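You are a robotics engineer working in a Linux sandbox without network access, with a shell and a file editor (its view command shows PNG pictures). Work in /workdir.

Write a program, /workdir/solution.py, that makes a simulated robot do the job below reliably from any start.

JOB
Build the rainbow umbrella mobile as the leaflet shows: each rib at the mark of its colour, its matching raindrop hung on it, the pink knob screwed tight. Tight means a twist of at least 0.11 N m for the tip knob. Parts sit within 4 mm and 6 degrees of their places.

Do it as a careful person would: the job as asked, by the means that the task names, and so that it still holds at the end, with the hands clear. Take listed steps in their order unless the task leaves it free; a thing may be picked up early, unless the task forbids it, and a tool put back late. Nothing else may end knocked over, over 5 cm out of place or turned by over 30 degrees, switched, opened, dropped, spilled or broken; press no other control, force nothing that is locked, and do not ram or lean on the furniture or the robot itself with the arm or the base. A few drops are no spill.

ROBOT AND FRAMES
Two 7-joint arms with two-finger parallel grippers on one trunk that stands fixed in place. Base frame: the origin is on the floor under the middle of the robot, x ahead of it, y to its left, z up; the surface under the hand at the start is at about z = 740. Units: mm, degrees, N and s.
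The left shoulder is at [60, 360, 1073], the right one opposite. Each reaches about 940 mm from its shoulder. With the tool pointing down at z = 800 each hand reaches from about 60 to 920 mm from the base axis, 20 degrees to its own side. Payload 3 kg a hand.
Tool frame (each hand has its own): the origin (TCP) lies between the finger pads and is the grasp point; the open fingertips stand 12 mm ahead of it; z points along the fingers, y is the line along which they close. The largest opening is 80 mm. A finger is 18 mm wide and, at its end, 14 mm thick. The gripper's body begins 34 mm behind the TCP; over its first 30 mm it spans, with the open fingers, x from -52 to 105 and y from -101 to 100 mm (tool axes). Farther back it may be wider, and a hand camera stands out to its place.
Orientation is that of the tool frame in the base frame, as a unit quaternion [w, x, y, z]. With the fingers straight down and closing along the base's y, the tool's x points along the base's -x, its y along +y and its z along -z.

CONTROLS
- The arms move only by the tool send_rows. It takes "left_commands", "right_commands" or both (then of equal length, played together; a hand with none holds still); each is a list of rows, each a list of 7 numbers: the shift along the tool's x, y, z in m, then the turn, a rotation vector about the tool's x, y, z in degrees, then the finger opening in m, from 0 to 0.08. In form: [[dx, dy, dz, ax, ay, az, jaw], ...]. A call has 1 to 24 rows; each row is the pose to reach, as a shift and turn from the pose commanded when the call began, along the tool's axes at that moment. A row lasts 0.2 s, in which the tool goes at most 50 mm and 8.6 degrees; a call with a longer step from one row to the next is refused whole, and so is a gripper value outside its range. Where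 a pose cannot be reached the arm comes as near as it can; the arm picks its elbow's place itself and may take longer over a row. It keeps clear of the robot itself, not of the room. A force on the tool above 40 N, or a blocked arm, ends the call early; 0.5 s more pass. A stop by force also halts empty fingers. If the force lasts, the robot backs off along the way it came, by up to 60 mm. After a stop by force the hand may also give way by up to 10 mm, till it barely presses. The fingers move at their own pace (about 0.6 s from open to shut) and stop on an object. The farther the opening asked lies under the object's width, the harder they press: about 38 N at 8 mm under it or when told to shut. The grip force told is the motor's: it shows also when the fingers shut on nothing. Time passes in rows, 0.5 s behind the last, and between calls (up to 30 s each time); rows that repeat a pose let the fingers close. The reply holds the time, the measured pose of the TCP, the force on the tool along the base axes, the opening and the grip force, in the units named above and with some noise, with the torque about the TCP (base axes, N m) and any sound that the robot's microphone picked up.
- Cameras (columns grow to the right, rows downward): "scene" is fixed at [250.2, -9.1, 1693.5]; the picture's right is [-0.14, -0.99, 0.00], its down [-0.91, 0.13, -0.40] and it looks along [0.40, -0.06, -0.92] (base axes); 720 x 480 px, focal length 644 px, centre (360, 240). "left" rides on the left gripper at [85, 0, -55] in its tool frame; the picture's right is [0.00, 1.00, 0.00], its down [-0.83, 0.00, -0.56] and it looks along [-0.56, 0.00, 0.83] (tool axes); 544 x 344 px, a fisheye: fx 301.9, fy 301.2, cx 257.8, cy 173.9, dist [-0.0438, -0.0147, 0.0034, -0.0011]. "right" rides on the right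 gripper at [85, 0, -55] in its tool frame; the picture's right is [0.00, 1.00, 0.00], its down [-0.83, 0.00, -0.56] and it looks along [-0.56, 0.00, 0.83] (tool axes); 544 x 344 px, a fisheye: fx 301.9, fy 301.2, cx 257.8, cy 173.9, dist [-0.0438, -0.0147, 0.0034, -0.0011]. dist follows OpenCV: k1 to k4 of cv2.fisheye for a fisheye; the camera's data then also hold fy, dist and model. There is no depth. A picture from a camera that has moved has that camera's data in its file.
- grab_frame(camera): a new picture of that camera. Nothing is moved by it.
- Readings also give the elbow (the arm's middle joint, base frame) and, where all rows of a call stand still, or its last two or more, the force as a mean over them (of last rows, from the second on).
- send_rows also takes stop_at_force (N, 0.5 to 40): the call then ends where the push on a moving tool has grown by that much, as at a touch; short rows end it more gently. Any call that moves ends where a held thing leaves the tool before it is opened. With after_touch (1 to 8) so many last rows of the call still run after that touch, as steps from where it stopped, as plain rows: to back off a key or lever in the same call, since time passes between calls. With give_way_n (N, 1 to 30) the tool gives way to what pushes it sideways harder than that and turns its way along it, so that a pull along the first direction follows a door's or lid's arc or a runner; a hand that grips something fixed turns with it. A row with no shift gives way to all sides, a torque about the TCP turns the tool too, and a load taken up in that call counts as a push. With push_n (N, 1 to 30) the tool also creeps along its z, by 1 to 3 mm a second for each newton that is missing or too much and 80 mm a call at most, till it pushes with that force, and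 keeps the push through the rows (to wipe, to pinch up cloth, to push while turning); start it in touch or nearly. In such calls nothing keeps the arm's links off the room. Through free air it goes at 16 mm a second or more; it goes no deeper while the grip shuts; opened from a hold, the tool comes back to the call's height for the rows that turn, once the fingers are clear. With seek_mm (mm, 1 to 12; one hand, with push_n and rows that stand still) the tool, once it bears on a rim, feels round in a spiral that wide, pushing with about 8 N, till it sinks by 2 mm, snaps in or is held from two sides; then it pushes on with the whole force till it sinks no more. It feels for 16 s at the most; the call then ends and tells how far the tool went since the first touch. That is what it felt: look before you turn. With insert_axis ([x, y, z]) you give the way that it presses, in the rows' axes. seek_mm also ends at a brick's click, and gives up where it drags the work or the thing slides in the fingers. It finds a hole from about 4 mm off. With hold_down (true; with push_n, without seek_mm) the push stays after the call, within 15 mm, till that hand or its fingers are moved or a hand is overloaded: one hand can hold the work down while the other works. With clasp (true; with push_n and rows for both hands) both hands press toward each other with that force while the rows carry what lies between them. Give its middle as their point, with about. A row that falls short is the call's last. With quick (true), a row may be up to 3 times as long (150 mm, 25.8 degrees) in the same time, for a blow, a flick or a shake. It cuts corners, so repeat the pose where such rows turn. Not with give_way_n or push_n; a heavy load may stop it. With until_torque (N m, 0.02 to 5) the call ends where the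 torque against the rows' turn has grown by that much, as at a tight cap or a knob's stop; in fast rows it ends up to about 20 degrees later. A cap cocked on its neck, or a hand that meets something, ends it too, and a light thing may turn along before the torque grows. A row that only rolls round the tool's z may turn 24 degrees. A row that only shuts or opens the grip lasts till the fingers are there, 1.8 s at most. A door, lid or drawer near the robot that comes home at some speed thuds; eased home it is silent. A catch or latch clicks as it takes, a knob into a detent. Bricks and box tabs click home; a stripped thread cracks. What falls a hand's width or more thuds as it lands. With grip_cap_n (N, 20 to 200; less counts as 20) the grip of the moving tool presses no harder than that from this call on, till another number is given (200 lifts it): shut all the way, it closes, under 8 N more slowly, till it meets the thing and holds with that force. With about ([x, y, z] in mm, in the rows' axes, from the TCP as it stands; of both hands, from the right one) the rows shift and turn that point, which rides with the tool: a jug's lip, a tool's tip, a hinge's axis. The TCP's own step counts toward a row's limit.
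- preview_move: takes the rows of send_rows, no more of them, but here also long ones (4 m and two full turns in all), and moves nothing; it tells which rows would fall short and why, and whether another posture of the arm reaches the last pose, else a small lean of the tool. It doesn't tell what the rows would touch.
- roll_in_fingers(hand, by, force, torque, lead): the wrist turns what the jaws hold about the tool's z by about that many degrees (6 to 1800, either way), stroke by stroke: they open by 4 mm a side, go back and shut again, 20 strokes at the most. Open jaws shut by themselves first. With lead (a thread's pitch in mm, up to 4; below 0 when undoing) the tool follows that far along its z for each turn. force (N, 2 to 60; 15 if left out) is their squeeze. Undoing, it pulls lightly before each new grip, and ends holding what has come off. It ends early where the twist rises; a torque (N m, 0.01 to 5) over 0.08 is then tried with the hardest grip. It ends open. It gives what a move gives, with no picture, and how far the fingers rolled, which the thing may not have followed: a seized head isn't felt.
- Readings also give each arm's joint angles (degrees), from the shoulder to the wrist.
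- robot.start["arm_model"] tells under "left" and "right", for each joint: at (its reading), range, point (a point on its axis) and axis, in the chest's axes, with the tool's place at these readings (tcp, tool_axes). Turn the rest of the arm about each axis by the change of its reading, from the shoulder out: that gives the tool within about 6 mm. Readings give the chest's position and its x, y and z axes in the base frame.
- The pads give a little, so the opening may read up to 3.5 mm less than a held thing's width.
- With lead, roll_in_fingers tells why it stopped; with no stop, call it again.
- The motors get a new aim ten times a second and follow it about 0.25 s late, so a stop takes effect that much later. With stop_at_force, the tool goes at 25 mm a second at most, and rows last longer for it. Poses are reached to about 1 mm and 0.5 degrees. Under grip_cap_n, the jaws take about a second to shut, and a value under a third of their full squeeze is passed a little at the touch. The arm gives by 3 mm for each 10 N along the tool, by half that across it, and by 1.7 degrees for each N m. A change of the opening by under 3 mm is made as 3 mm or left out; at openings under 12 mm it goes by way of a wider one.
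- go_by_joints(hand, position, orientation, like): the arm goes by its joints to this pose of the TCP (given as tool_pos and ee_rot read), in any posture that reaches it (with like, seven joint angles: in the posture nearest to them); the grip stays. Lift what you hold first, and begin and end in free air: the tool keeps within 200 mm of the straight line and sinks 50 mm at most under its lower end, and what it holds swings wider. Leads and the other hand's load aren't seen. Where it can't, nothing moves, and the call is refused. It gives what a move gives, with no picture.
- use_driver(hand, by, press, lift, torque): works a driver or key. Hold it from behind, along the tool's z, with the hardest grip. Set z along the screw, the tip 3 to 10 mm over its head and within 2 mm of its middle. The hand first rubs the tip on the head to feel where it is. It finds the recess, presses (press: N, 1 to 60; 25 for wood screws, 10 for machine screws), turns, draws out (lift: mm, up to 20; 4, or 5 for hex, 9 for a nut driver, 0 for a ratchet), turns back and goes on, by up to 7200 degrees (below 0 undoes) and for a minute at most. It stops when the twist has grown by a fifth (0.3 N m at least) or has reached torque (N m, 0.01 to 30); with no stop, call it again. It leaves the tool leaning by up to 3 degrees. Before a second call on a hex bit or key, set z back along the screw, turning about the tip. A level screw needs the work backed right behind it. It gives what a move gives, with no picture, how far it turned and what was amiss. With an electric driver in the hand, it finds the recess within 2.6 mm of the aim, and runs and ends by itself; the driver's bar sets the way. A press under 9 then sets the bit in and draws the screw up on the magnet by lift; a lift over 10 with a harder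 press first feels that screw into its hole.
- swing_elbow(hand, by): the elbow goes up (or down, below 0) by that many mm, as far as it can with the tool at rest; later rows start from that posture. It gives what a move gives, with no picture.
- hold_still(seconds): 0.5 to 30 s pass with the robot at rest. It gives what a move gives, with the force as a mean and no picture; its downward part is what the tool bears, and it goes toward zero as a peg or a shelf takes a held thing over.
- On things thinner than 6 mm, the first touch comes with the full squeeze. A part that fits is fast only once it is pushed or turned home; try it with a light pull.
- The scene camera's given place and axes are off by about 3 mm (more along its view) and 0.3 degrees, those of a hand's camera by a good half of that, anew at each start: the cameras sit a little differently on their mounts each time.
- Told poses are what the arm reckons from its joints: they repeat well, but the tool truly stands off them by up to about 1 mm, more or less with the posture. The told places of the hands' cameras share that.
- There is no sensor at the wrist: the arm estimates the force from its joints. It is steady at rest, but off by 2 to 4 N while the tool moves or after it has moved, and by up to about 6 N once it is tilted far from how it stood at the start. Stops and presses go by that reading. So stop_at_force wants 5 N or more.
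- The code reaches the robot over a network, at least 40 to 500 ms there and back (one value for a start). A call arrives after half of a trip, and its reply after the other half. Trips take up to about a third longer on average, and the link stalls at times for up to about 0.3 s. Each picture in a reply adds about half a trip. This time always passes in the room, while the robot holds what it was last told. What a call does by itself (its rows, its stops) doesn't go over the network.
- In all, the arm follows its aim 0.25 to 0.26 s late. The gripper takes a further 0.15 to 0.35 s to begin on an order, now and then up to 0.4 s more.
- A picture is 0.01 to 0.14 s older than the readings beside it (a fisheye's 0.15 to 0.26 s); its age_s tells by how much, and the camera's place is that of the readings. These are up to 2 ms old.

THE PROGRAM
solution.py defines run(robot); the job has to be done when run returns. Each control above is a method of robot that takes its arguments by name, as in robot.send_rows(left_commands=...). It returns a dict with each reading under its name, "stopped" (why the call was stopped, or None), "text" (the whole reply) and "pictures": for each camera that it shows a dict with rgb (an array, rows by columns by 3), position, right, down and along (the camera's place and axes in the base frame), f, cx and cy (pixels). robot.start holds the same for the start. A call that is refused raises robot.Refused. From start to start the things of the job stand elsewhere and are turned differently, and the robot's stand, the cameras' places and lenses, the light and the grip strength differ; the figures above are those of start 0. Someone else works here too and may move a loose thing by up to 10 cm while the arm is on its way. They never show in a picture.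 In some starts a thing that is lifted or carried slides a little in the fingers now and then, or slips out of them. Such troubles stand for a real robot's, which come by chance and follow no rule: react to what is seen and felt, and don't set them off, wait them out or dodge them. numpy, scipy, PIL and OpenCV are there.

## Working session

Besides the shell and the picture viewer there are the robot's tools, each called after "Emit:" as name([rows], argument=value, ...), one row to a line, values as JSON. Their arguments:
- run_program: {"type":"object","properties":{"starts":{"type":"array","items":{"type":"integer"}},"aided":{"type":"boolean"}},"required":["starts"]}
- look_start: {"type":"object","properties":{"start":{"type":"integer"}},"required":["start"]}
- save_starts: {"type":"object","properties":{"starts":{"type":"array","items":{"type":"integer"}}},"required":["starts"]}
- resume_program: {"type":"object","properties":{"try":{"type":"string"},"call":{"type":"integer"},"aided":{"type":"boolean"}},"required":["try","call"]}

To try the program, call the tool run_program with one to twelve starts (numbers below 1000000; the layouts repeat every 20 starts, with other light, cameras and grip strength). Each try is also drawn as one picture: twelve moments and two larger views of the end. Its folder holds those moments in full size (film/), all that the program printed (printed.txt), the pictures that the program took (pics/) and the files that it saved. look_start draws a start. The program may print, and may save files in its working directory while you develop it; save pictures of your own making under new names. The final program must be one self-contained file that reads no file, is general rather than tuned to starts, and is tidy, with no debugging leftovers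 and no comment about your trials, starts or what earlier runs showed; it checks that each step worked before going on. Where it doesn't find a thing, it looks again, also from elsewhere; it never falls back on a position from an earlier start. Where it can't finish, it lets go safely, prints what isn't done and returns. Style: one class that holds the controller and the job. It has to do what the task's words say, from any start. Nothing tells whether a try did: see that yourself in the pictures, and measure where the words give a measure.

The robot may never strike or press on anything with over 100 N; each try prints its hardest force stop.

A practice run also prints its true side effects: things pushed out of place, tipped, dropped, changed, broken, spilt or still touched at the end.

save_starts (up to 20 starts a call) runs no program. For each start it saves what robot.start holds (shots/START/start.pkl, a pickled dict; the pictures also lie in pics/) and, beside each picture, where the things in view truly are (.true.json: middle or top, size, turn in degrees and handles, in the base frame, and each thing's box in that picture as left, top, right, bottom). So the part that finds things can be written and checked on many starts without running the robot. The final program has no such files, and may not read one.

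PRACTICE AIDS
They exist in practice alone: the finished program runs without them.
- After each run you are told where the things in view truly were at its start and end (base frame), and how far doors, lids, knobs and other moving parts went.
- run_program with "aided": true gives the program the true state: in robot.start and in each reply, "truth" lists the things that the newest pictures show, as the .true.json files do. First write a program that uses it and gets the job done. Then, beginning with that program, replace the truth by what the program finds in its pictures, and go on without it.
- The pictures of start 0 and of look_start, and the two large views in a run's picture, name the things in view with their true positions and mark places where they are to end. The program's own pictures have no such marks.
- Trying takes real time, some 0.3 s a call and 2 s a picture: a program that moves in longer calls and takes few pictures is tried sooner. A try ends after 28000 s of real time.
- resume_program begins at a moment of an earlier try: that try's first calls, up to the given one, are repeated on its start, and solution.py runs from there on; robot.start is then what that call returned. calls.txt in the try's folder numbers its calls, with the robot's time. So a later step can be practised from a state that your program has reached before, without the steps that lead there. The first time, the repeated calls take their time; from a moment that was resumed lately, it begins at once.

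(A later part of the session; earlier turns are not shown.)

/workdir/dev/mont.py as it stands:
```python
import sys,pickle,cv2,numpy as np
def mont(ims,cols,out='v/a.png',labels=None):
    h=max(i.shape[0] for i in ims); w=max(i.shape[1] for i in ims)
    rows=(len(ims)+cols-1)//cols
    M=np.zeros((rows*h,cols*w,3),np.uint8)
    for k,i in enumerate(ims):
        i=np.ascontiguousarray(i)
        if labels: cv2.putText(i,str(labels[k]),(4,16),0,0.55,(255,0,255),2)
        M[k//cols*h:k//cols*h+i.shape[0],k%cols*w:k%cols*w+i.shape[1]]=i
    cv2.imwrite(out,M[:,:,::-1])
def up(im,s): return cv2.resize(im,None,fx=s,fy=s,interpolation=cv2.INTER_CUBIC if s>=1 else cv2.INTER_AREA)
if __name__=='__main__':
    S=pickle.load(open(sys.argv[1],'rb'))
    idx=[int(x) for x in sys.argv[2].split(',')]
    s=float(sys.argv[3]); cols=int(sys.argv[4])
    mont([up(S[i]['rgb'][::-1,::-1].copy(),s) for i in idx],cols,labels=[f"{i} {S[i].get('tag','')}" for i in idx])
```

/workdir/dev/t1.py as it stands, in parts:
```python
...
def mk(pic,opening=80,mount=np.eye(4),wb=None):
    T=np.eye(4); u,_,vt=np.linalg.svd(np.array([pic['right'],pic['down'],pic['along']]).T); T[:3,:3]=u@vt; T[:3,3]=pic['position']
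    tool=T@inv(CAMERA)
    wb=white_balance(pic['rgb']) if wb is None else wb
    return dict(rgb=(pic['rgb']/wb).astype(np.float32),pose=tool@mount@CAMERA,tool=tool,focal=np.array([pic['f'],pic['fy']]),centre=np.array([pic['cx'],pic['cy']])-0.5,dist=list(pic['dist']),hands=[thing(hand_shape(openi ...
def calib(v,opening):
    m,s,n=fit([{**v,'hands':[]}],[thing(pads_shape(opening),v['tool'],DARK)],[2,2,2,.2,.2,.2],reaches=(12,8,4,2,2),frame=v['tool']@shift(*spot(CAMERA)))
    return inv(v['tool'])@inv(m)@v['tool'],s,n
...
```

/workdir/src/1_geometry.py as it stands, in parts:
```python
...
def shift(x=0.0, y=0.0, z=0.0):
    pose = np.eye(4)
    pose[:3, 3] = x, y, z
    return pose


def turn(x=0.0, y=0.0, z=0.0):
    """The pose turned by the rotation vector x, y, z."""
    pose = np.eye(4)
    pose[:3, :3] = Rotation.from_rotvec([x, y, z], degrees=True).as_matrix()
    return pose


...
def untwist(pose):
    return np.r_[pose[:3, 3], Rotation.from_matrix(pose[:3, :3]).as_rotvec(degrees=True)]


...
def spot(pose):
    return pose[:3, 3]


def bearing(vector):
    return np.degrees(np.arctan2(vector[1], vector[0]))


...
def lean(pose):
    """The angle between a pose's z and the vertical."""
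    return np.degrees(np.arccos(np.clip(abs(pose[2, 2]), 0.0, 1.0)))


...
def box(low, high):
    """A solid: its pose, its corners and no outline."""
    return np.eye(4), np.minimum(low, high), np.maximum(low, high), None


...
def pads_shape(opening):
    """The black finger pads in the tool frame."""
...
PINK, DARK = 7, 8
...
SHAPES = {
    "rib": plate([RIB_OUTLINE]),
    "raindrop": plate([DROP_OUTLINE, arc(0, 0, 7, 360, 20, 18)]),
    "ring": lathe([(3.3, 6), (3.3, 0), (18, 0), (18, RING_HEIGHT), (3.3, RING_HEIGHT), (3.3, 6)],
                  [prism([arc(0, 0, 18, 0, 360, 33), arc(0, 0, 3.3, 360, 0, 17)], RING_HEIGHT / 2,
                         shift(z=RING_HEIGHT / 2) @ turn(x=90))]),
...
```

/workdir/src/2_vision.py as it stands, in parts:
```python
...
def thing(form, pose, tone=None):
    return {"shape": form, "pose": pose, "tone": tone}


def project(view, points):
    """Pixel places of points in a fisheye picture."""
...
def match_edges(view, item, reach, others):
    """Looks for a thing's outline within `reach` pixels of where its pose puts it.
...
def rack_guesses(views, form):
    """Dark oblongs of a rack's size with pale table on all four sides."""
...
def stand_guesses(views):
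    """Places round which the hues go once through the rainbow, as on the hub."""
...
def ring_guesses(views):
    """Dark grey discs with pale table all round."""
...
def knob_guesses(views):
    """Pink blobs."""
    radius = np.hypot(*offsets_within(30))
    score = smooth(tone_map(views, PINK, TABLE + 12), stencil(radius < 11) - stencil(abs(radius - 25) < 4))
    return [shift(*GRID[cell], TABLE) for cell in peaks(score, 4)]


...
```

View /workdir/v/a.png

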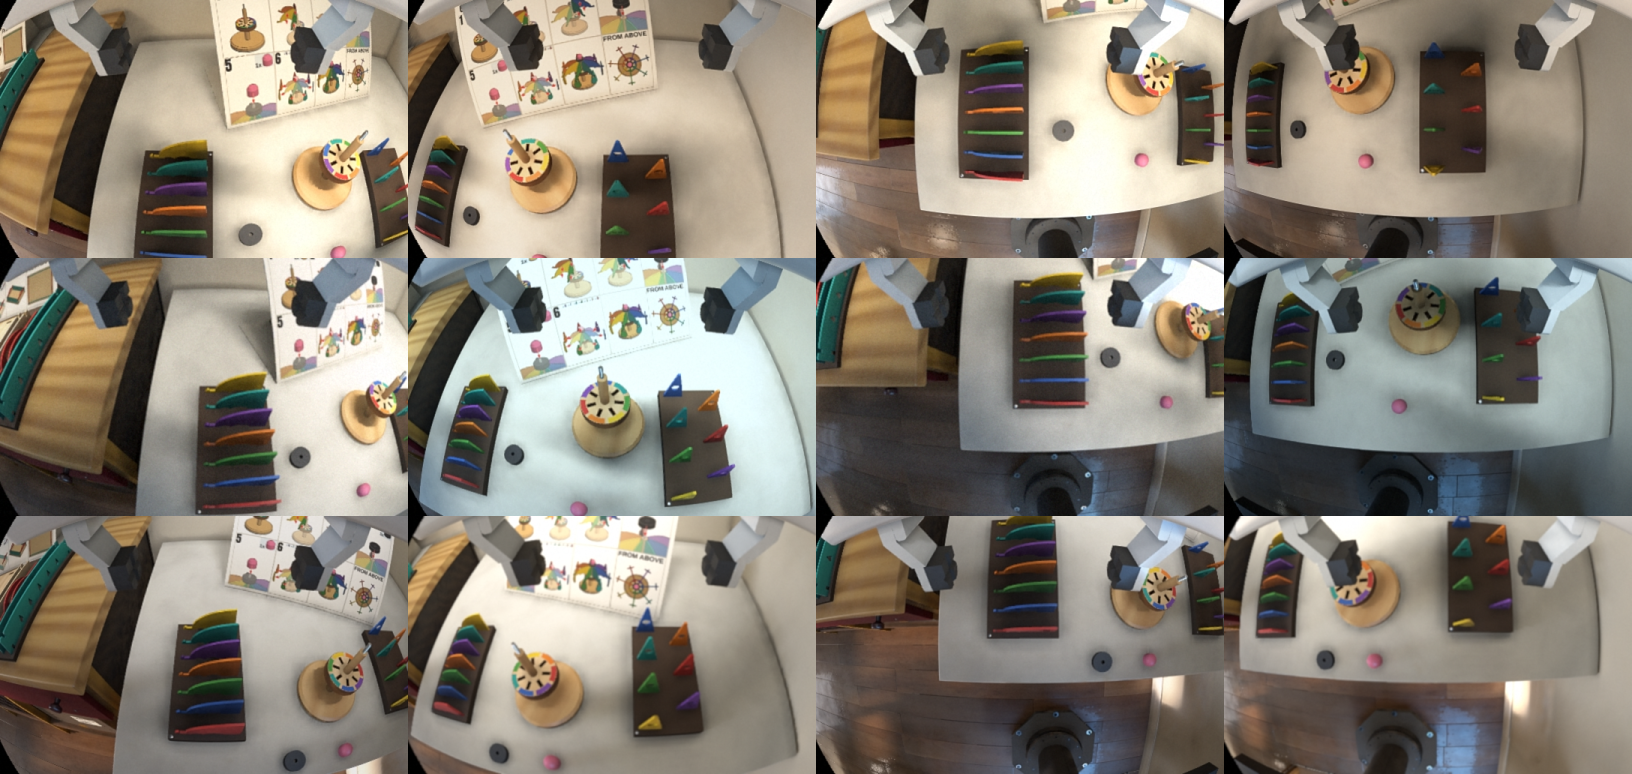

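```bash
cd /workdir && cat > dev/t2.py <<'EOF'
import sys; sys.path.insert(0,'dev')
from t1 import *
import glob
def truth(s):
    T={}
    for f in glob.glob(f'shots/{s%20}/pics/*.true.json'):
        d=json.load(open(f))
        for t in (d if isinstance(d,list) else d['things']):
            T.setdefault(t['name'],set()).add(tuple(t.get('middle') or t.get('top'))+(t.get('turn'),))
    return T
if __name__=='__main__':
  print(open(glob.glob('shots/1/pics/*.true.json')[0]).read()[:600])
  for s in range(1,9):
    S=pickle.load(open(f'runs/005_start{s}/shots.pkl','rb'))
    V=[mk(p) for p in S]
    t=time.time()
    g=dict(rr=rack_guesses(V,SHAPES['rib rack']),dr=rack_guesses(V,SHAPES['raindrop rack']),st=stand_guesses(V),ring=ring_guesses(V),knob=knob_guesses(V))
    print(s,round(time.time()-t,2))
    for k,v in g.items(): print('  ',k,[(int(p[0,3]),int(p[1,3]),int(bearing(p[:3,0]))) for p in v])
EOF
python3 dev/t2.py
```

```text
{"time_s": 0.0, "things": [{"name": "mobile stand", "centre": [661.0, -86.0, 824.0], "size": [130.0, 130.0, 167.0], "yaw": 44.0, "tilt": 0, "foot_top_z": [740.0, 907.0], "box": [338, 195, 403, 288]}, {"name": "umbrella rib", "centre": [495.0, 183.0, 779.0], "size": [105.0, 4.0, 72.0], "yaw": 90.0, "tilt": 0, "foot_top_z": [743.0, 816.0], "box": [318, 330, 364, 393]}, {"name": "raindrop pendant", "centre": [600.0, -287.0, 784.0], "size": [36.0, 4.0, 83.0], "yaw": -90.0, "tilt": 0, "foot_top_z": [743.0, 826.0], "box": [450, 203, 459, 230]}, {"name": "umbrella rib", "centre": [600.0, 183.0, 779.0
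1 1.72
   rr [(600, 186, 0), (600, -254, 0), (596, 156, -18)]
   dr [(600, -254, 0), (600, 182, 0), (632, 184, -3)]
   st [(660, -86, 161), (858, -148, 34), (902, 40, -77)]
   ring [(554, 356, 0), (568, 64, 0), (710, 194, 0), (510, -96, 0)]
   knob [(510, -98, 0), (872, 34, 0), (876, 96, 0), (488, 214, 0)]
2 1.64
   rr [(650, 84, 0), (650, -354, 6), (662, 56, 18)]
   dr [(648, -354, 0), (632, 82, 0), (662, 82, 0)]
   st [(692, -204, 108), (712, -344, 155), (694, 18, -130)]
   ring [(622, -28, 0), (728, -400, 0), (728, 68, 0), (772, 68, 0)]
   knob [(538, -162, 0), (586, 302, 0), (884, -26, 0), (886, -80, 0)]
3 1.59
   rr [(652, 180, 0), (650, -254, 12), (670, 156, 18)]
   dr [(648, -254, 0), (660, 178, 0), (628, 180, 0)]
   st [(728, -34, 179), (876, 8, 16), (694, 106, -128)]
   ring [(520, 54, 0), (598, 356, 0), (956, -14, 0), (922, 0, 0)]
   knob [(580, -18, 0), (546, 220, 0), (546, 144, 0), (546, 190, 0)]
4 1.64
   rr [(550, 136, 0), (606, 358, 0), (750, 358, 0)]
   dr [(550, -302, 0), (594, 358, -6), (764, 354, 6)]
   st [(530, -134, -63), (792, -102, 31), (958, -176, 4)]
   ring [(412, 2, 0), (894, -178, 0), (442, 144, 0), (956, 316, 0)]
   knob [(432, -72, 0), (800, 94, 0), (904, 50, 0), (912, 194, 0)]
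5 1.57
   rr [(600, 186, 0), (600, -254, 3), (648, 186, 0)]
   dr [(598, -254, 0), (602, 186, 0), (572, 172, -15)]
   st [(620, -2, -45), (886, -40, 17), (658, 120, -108)]
   ring [(756, 36, 0), (704, 144, 0), (710, 194, 0), (928, -32, 0)]
   knob [(560, -146, 0), (488, 208, 0), (958, 232, 0), (958, 170, 0)]
6 1.61
   rr [(602, 182, 0), (610, -256, 0), (608, 212, -18)]
   dr [(600, -256, 0), (602, 180, 0), (766, 174, -6)]
   st [(694, -34, 144), (888, -40, 11), (658, 112, -111)]
   ring [(470, -46, 0), (944, 354, 0), (710, 190, 0), (930, -30, 0)]
   knob [(460, -164, 0), (488, 208, 0), (942, 178, 0), (958, 242, 0)]
7 1.67
   rr [(700, 134, 0), (696, -298, 12), (958, 358, -6)]
   dr [(698, -306, 0), (686, 134, -3), (716, 130, 0)]
   st [(664, -96, -88), (712, 72, 141), (746, 70, -114)]
   ring [(538, -12, 0), (784, 128, 0), (822, 144, 0), (648, -100, 0)]
   knob [(540, -116, 0), (634, 354, 0), (600, 148, 0), (598, 178, 0)]
8 1.72
   rr [(600, 186, 0), (602, -256, 9), (612, 214, -18)]
   dr [(600, -252, 0), (602, 190, 0), (896, 322, 6)]
   st [(624, -12, -85), (870, -60, 26), (656, 120, -114)]
   ring [(754, -36, 0), (714, 142, 0), (556, 352, 0), (706, 186, 0)]
   knob [(448, -20, 0), (488, 204, 0), (488, 234, 0), (488, 174, 0)]
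```

```bash
cd /workdir && cat dev/cal2.py | head -50; cat > dev/ov.py <<'EOF'
import sys; sys.path.insert(0,'dev')
from t1 import *
from mont import *
def overlay(v,items,others=(),s=4,pad=25,reach=2,flip=True,box=None):
    im=up(np.clip(v['rgb'],0,255).astype(np.uint8),s); P=[]
    for it in items:
        pts,sl,off,w=match_edges(v,it,reach,[*v['hands'],*others,*(m for m in items if m is not it)])
        if not len(pts): continue
        px=project(v,pts); P.append(px)
        for p,o,k in zip(px,off,w):
            c=(0,255,0) if k>0 and abs(o)<1 else (255,255,0) if k>0 else (255,0,255)
            cv2.circle(im,tuple(int(round(a*16)) for a in (p+0.5)*s-0.5),16,c,-1,cv2.LINE_AA,4)
    if P or box is not None:
        if box is None:
            P=np.vstack(P); lo=np.maximum(P.min(0)-pad,0); hi=P.max(0)+pad
        else: lo,hi=np.array(box[:2]),np.array(box[2:])
        im=im[int(lo[1]*s):int(hi[1]*s),int(lo[0]*s):int(hi[0]*s)]
    return im[::-1,::-1].copy() if flip else im
EOF
cat > dev/t3.py <<'EOF'
import sys; sys.path.insert(0,'dev')
from ov import *
ims=[]
for run in ('runs/004_start0','runs/004_start20'):
    S=pickle.load(open(run+'/shots.pkl','rb'))
    s=[p for p in S if p['cam']=='left'][0]; op=s['read']['left_grip_width']
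    print({k:s[k] for k in s if k not in('rgb','read')},op)
    M,sh,n=calib(mk(s),op); v=mk(s,mount=M); v['hands']=[]
    for b in ((60,220,200,344),(320,220,460,344)):
        ims.append(overlay(v,[thing(pads_shape(op),v['tool'],DARK)],s=4,box=b))
mont(ims,2)
EOF
python3 dev/t3.py
```

```text
import sys; sys.path.insert(0,'dev')
from cal1 import *
def solve(run,x0,pv=0.2):
    S=pickle.load(open(run+'/shots.pkl','rb')); V=[mkview(s) for s in S if s['tag']=='hub']
    x=np.r_[x0,np.zeros(12),0,0,0,0,14.2,27.4,2.8,29,38,21.7,np.zeros(3*len(V))]; xi=x.copy()
    sig=np.r_[[10]*4,[2]*3,[.2]*3,[2]*3,[.2]*3,1,1,1,.1,[2]*4,0.01,2,[pv]*(3*len(V))]
    for reach in (8,6,4,3,2,1.5,1.5,1.5):
        Js=[];rs=[]
        P,N,Sg=hub(x[20:26]); dP=[(hub(x[20:26]+0.01*e)[0]-P)/0.01 for e in np.eye(6)]
        for i,v in enumerate(V):
            r=int(v['hand']=='right'); Q=Rz(x[3]+r*x[19]); o=x[:3]+r*x[16:19]+x[26+3*i:29+3*i]; d=x[4+6*r:10+6*r]
            W=P@Q.T+o; uv=pj(v,W,d); G=np.stack([(pj(v,W+0.1*e,d)-uv)/0.1 for e in np.eye(3)],2)
            t=np.einsum('nij,nj->ni',G,np.cross([0,0,1],N)@Q.T); n=np.stack([t[:,1],-t[:,0]],1); n/=np.linalg.norm(n,axis=1)[:,None]
            n*=np.sign((np.einsum('nij,nj->ni',G,N@Q.T)*n).sum(1))[:,None]
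            dd,ok=edges(v,uv,n,reach,Sg)
            if reach>3: ok&=Sg>0
            g=np.einsum('ni,nij->nj',n,G); J=np.zeros((len(g),len(x)))
            J[:,:3]=g; J[:,3]=np.radians(np.cross(W-o,g)[:,2]); J[:,26+3*i:29+3*i]=g
            if r: J[:,16:20]=J[:,:4]
            J[:,4+6*r:7+6*r]=-g@v['R']; J[:,7+6*r:10+6*r]=-np.radians(np.cross(W-v['pos'],g)@v['R'])
            if reach<4:
                for k in range(6): J[:,20+k]=(g*(dP[k]@Q.T)).sum(1)
            Js.append(J[ok]); rs.append(dd[ok])
        J=np.vstack(Js); r=np.concatenate(rs); dx=np.zeros(len(x))
        for it in range(8):
            e=r-J@dx; w=1/(1+(e/(max(0.3,reach/5)))**2)/0.6**2
            H=J.T@(J*w[:,None])+np.diag(1/sig**2)
            dx=np.linalg.solve(H,J.T@(w*r)+(xi-x)/sig**2)
        x=x+dx
    sd=np.sqrt(np.diag(np.linalg.inv(H)))
    print(run,'pose',x[:4].round(2),'right-left',x[16:20].round(2),'\n  L',x[4:10].round(2),'R',x[10:16].round(2),'sd',sd[4:10].round(2),'\n  dims',x[20:26].round(2),sd[20:26].round(2),'mad',np.median(abs(e)).round(3),len(r),'per view',np.abs(x[26:]).max().round(2),x[26:].std().round(2))
    return x,V
if __name__=='__main__':
  out={}
  for run in ('runs/004_start0','runs/004_start20','runs/004_start40'):
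    x,V=solve(run,[576,-27,828,3.6]); out[run]=x
  pickle.dump(out,open('v/cal.pkl','wb'))
{'position': array([475.7, -26.6, 997.2]), 'right': array([ 0.01,  1.  , -0.  ]), 'down': array([ 0.83, -0.  ,  0.56]), 'along': array([ 0.56, -0.  , -0.83]), 'f': 301.9, 'cx': 257.8, 'cy': 173.9, 'fy': 301.2, 'dist': array([-0.04, -0.01,  0.  , -0.  ]), 'model': 'fisheye', 'age_s': 0.219, 'tag': 'hub', 'cam': 'left'} 79.9
{'position': array([475.6, -27.3, 996.8]), 'right': array([-0.,  1., -0.]), 'down': array([0.83, 0.  , 0.56]), 'along': array([ 0.56, -0.  , -0.83]), 'f': 301.9, 'cx': 257.8, 'cy': 173.9, 'fy': 301.2, 'dist': array([-0.04, -0.01,  0.  , -0.  ]), 'model': 'fisheye', 'age_s': 0.22, 'tag': 'hub', 'cam': 'left'} 80.1
```

View /workdir/v/a.png

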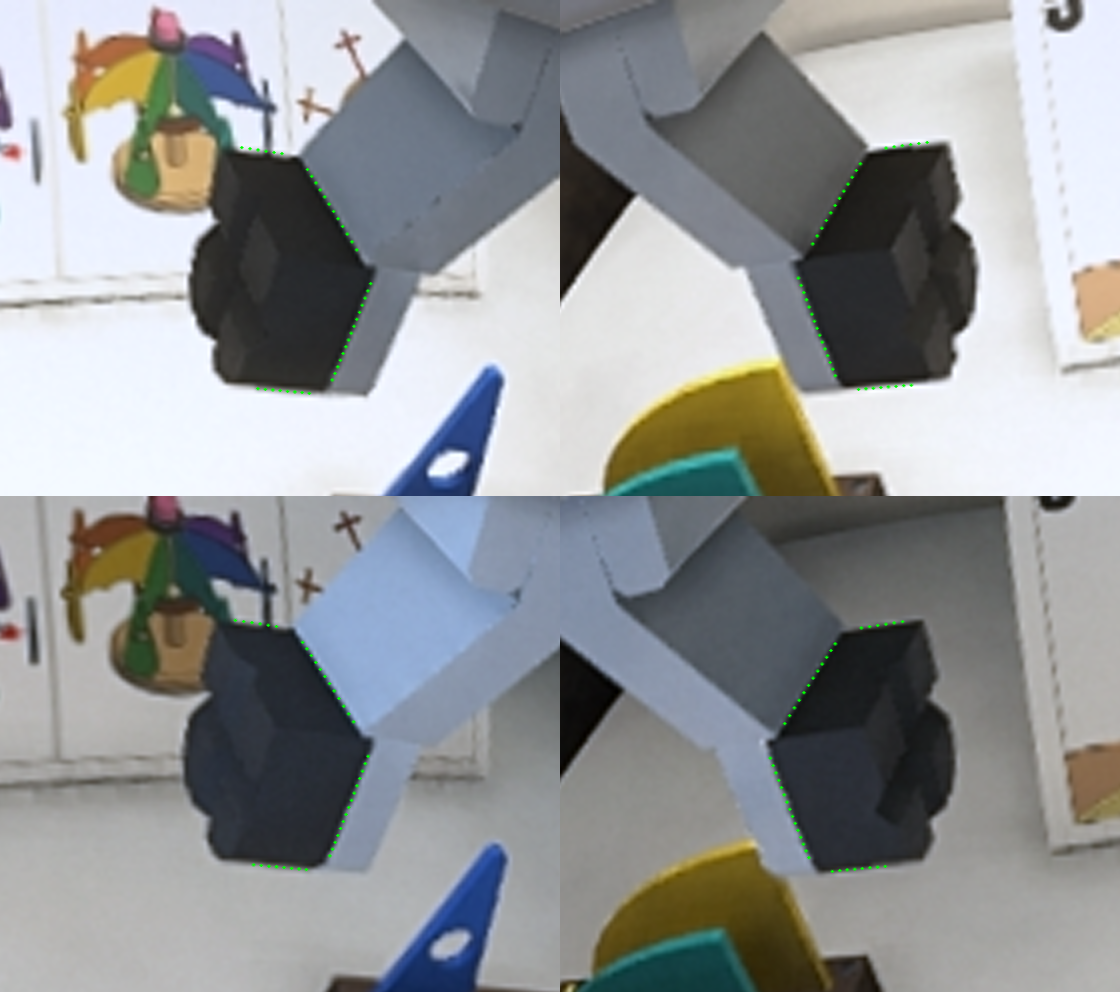

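```bash
cd /workdir && cat > dev/t4.py <<'EOF'
import sys; sys.path.insert(0,'dev')
from ov import *
for s in range(0,20,4):
    d=pickle.load(open(f'shots/{s}/start.pkl','rb'))
    print(s,[(round(d['pictures'][h]['f'],1),round(d['pictures'][h]['cx'],1),round(d['pictures'][h]['cy'],1)) for h in ('left','right')])
for run in ('runs/004_start0','runs/004_start20','runs/004_start40'):
    S=pickle.load(open(run+'/shots.pkl','rb'))
    for h in ('left','right'):
        P=[p for p in S if p['cam']==h and p['tag']=='hub']
        M,sh,n=calib(mk(P[0]),P[0]['read'][h+'_grip_width'])
        print(run,h)
        for p in P:
            out=[]
            for mount in (np.eye(4),M):
                v=mk(p,p['read'][h+'_grip_width'],mount); T=shift(576,-27,828)@turn(z=3.6-2*SECTOR)
                m,sh,n=fit([v],[thing(SHAPES['stand'],T)],[10,10,10,.1,.1,5],reaches=(8,6,4,2.5,2))
                out+=[*untwist(inv(shift(576,-27,828))@m@T@turn(z=2*SECTOR))[[0,1,2,5]],sh]
            print('   ',np.array(out),'cam',spot(v['pose']).round(),'lean',round(lean(v['tool'])))
EOF
python3 dev/t4.py
```

```text
0 [(301.9, 257.8, 173.9), (301.9, 257.8, 173.9)]
4 [(301.9, 257.8, 173.9), (301.9, 257.8, 173.9)]
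8 [(301.9, 257.8, 173.9), (301.9, 257.8, 173.9)]
12 [(301.9, 257.8, 173.9), (301.9, 257.8, 173.9)]
16 [(301.9, 257.8, 173.9), (301.9, 257.8, 173.9)]
runs/004_start0 left
    [ 0.05 -1.81 -2.7   3.52  0.98  0.65 -0.3  -2.32  3.59  0.98] cam [476. -25. 998.] lean 0
    [-1.64 -0.39 -1.8   3.65  1.   -0.12 -0.98 -1.41  3.72  1.  ] cam [578.  73. 997.] lean 0
    [-0.66  1.24 -1.61  3.65  1.   -0.96 -0.36 -1.23  3.72  1.  ] cam [674. -11. 998.] lean 0
    [ 1.09  1.13 -1.47  3.63  0.99 -0.49  0.74 -1.09  3.71  0.99] cam [ 632. -110.  998.] lean 0
    [ 1.77 -0.42 -1.76  3.53  0.99  0.75  0.85 -1.37  3.61  0.99] cam [ 525. -112.  999.] lean 0
    [-0.37 -1.74 -1.3   3.52  1.    0.34 -0.2  -1.27  3.59  1.  ] cam [ 559.  -25. 1042.] lean 29
    [ 0.68 -1.84 -1.66  3.52  0.99  0.97 -0.32 -1.01  3.59  0.99] cam [385. -26. 932.] lean 31
    [-1.22 -1.3  -1.64  3.54  1.    0.3  -0.89 -1.07  3.62  1.  ] cam [494. 116. 958.] lean 21
runs/004_start0 right
    [ 0.14 -0.87 -2.56  3.96  1.    1.23 -0.47 -1.37  3.86  1.  ] cam [477. -26. 999.] lean 0
    [ 2.11 -1.   -2.53  3.85  1.    1.7   0.07 -1.31  3.75  1.  ] cam [ 577. -127.  998.] lean 0
    [ 2.07  0.52 -2.1   3.74  1.    0.94  0.32 -0.9   3.63  1.  ] cam [674. -44. 999.] lean 0
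    [ 1.63  0.83 -2.08  3.75  0.99  1.23 -0.26 -0.89  3.65  0.99] cam [641.  48. 999.] lean 0
    [ 0.19  0.09 -2.77  4.    0.99  0.96 -0.78 -1.56  3.9   0.99] cam [543.  66. 998.] lean 0
    [-0.76 -1.65 -1.57  3.91  1.    0.79 -1.25 -1.06  3.79  1.  ] cam [ 560.  -27. 1043.] lean 29
    [ 1.29 -0.77 -2.18  3.94  0.99  1.59 -0.36 -0.58  3.83  0.99] cam [387. -27. 933.] lean 31
    [ 1.23  0.27 -3.28  3.91  1.    1.16  0.96 -1.73  3.82  1.  ] cam [ 494. -170.  960.] lean 21
runs/004_start20 left
    [ 0.26 -0.44  3.12  4.01  0.96  1.43 -0.29  0.86  3.92  0.96] cam [477. -27. 995.] lean 0
    [ 0.75  0.64  1.97  4.12  0.99  0.89 -0.53 -0.27  4.02  0.99] cam [578.  72. 995.] lean 1
    [ 1.26  0.54  1.13  4.18  1.    0.15  0.18 -1.13  4.1   1.  ] cam [673.  -9. 995.] lean 0
    [ 2.03  1.38  0.73  4.08  0.99  1.23  2.23 -1.54  3.98  0.99] cam [ 634. -108.  995.] lean 0
    [ 1.14 -0.25  1.85  3.82  0.99  1.59  0.81 -0.41  3.73  0.99] cam [ 527. -112.  995.] lean 0
    [ 0.83  0.45  1.33  3.87  1.    0.74  0.6  -1.2   3.77  1.  ] cam [ 558.  -27. 1040.] lean 29
    [ 0.23  0.91  0.57  4.08  0.99  2.33  1.05 -0.77  3.99  1.  ] cam [387. -26. 930.] lean 30
    [ 0.57  1.33  2.42  4.01  1.    1.67 -0.25  0.7   3.93  1.  ] cam [495. 114. 955.] lean 21
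runs/004_start20 right
    [-1.01 -2.09  1.36  3.55  0.95  0.46 -1.02  0.72  3.6   0.95] cam [477. -26. 997.] lean 0
    [ 0.88 -2.02 -0.11  3.54  1.   -0.19 -0.55 -0.75  3.58  1.  ] cam [ 575. -127.  997.] lean 0
    [ 1.37 -0.42  0.04  3.57  1.   -0.27 -1.21 -0.61  3.62  1.  ] cam [672. -46. 997.] lean 0
    [-0.53  0.64  0.16  3.36  0.97 -0.67 -1.18 -0.47  3.4   0.97] cam [640.  48. 997.] lean 0
    [-1.3   0.43  0.06  3.75  0.95  0.21 -0.59 -0.58  3.8   0.95] cam [542.  65. 997.] lean 0
    [-1.51 -2.39  1.73  3.6   1.   -0.53 -1.3   0.45  3.64  1.  ] cam [ 558.  -27. 1040.] lean 29
    [-1.1  -1.54  0.25  3.79  0.98  0.47 -0.46  0.47  3.84  0.98] cam [386. -28. 932.] lean 31
    [ 0.13 -2.11 -0.85  3.53  1.   -0.01 -0.2  -0.9   3.58  1.  ] cam [ 493. -169.  956.] lean 21
runs/004_start40 left
    [-2.45 -1.86  0.8   3.33  0.91 -0.95 -1.06 -0.28  3.42  0.91] cam [477. -27. 997.] lean 0
    [-0.95  1.55  1.39  3.27  0.96 -0.15  0.07  0.33  3.37  0.96] cam [577.  72. 997.] lean 0
    [ 1.31  1.34  0.58  3.26  0.96 -0.04  0.29 -0.51  3.35  0.96] cam [673. -10. 997.] lean 0
    [ 1.01 -0.93  0.78  3.31  1.   -0.5  -0.17 -0.28  3.41  1.  ] cam [ 632. -108.  996.] lean 0
    [ 1.06 -1.46  2.4   3.55  0.97  1.12  0.22  1.36  3.63  0.97] cam [ 526. -112.  998.] lean 0
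    [-0.16 -1.24  1.62  3.4   0.99  0.62 -0.44 -0.01  3.5   0.99] cam [ 559.  -26. 1041.] lean 29
    [-2.23 -2.36  1.16  3.27  0.95 -0.38 -1.57  1.    3.37  0.95] cam [386. -25. 931.] lean 31
    [-1.5   0.51  0.42  3.94  0.97  0.08 -0.59 -0.02  4.05  0.97] cam [495. 114. 957.] lean 21
runs/004_start40 right
    [-0.76 -1.58  2.86  3.56  0.97  1.15  0.01 -0.93  3.49  0.96] cam [479. -24. 993.] lean 0
    [ 2.52 -0.96  3.25  3.27  1.    0.92  0.95 -0.53  3.2   1.  ] cam [ 576. -125.  994.] lean 0
    [ 2.1   2.07  2.43  3.43  0.99 -0.05  0.84 -1.38  3.36  0.99] cam [673. -45. 995.] lean 0
    [ 0.04  3.17  3.73  3.74  0.99 -0.    0.66 -0.06  3.67  0.99] cam [641.  48. 994.] lean 0
    [-1.56  0.92  3.18  3.71  0.97  0.57 -0.33 -0.61  3.64  0.97] cam [544.  65. 994.] lean 0
    [ 1.21 -0.77  4.96  3.65  1.    1.05  0.84  0.73  3.56  1.  ] cam [ 559.  -25. 1038.] lean 29
    [-1.49 -1.09  1.61  3.43  0.98  2.08  0.52 -0.65  3.37  0.99] cam [390. -25. 929.] lean 31
    [ 1.42 -2.41  3.43  3.45  1.    1.62  1.11  0.58  3.4   1.  ] cam [ 495. -164.  955.] lean 21
```

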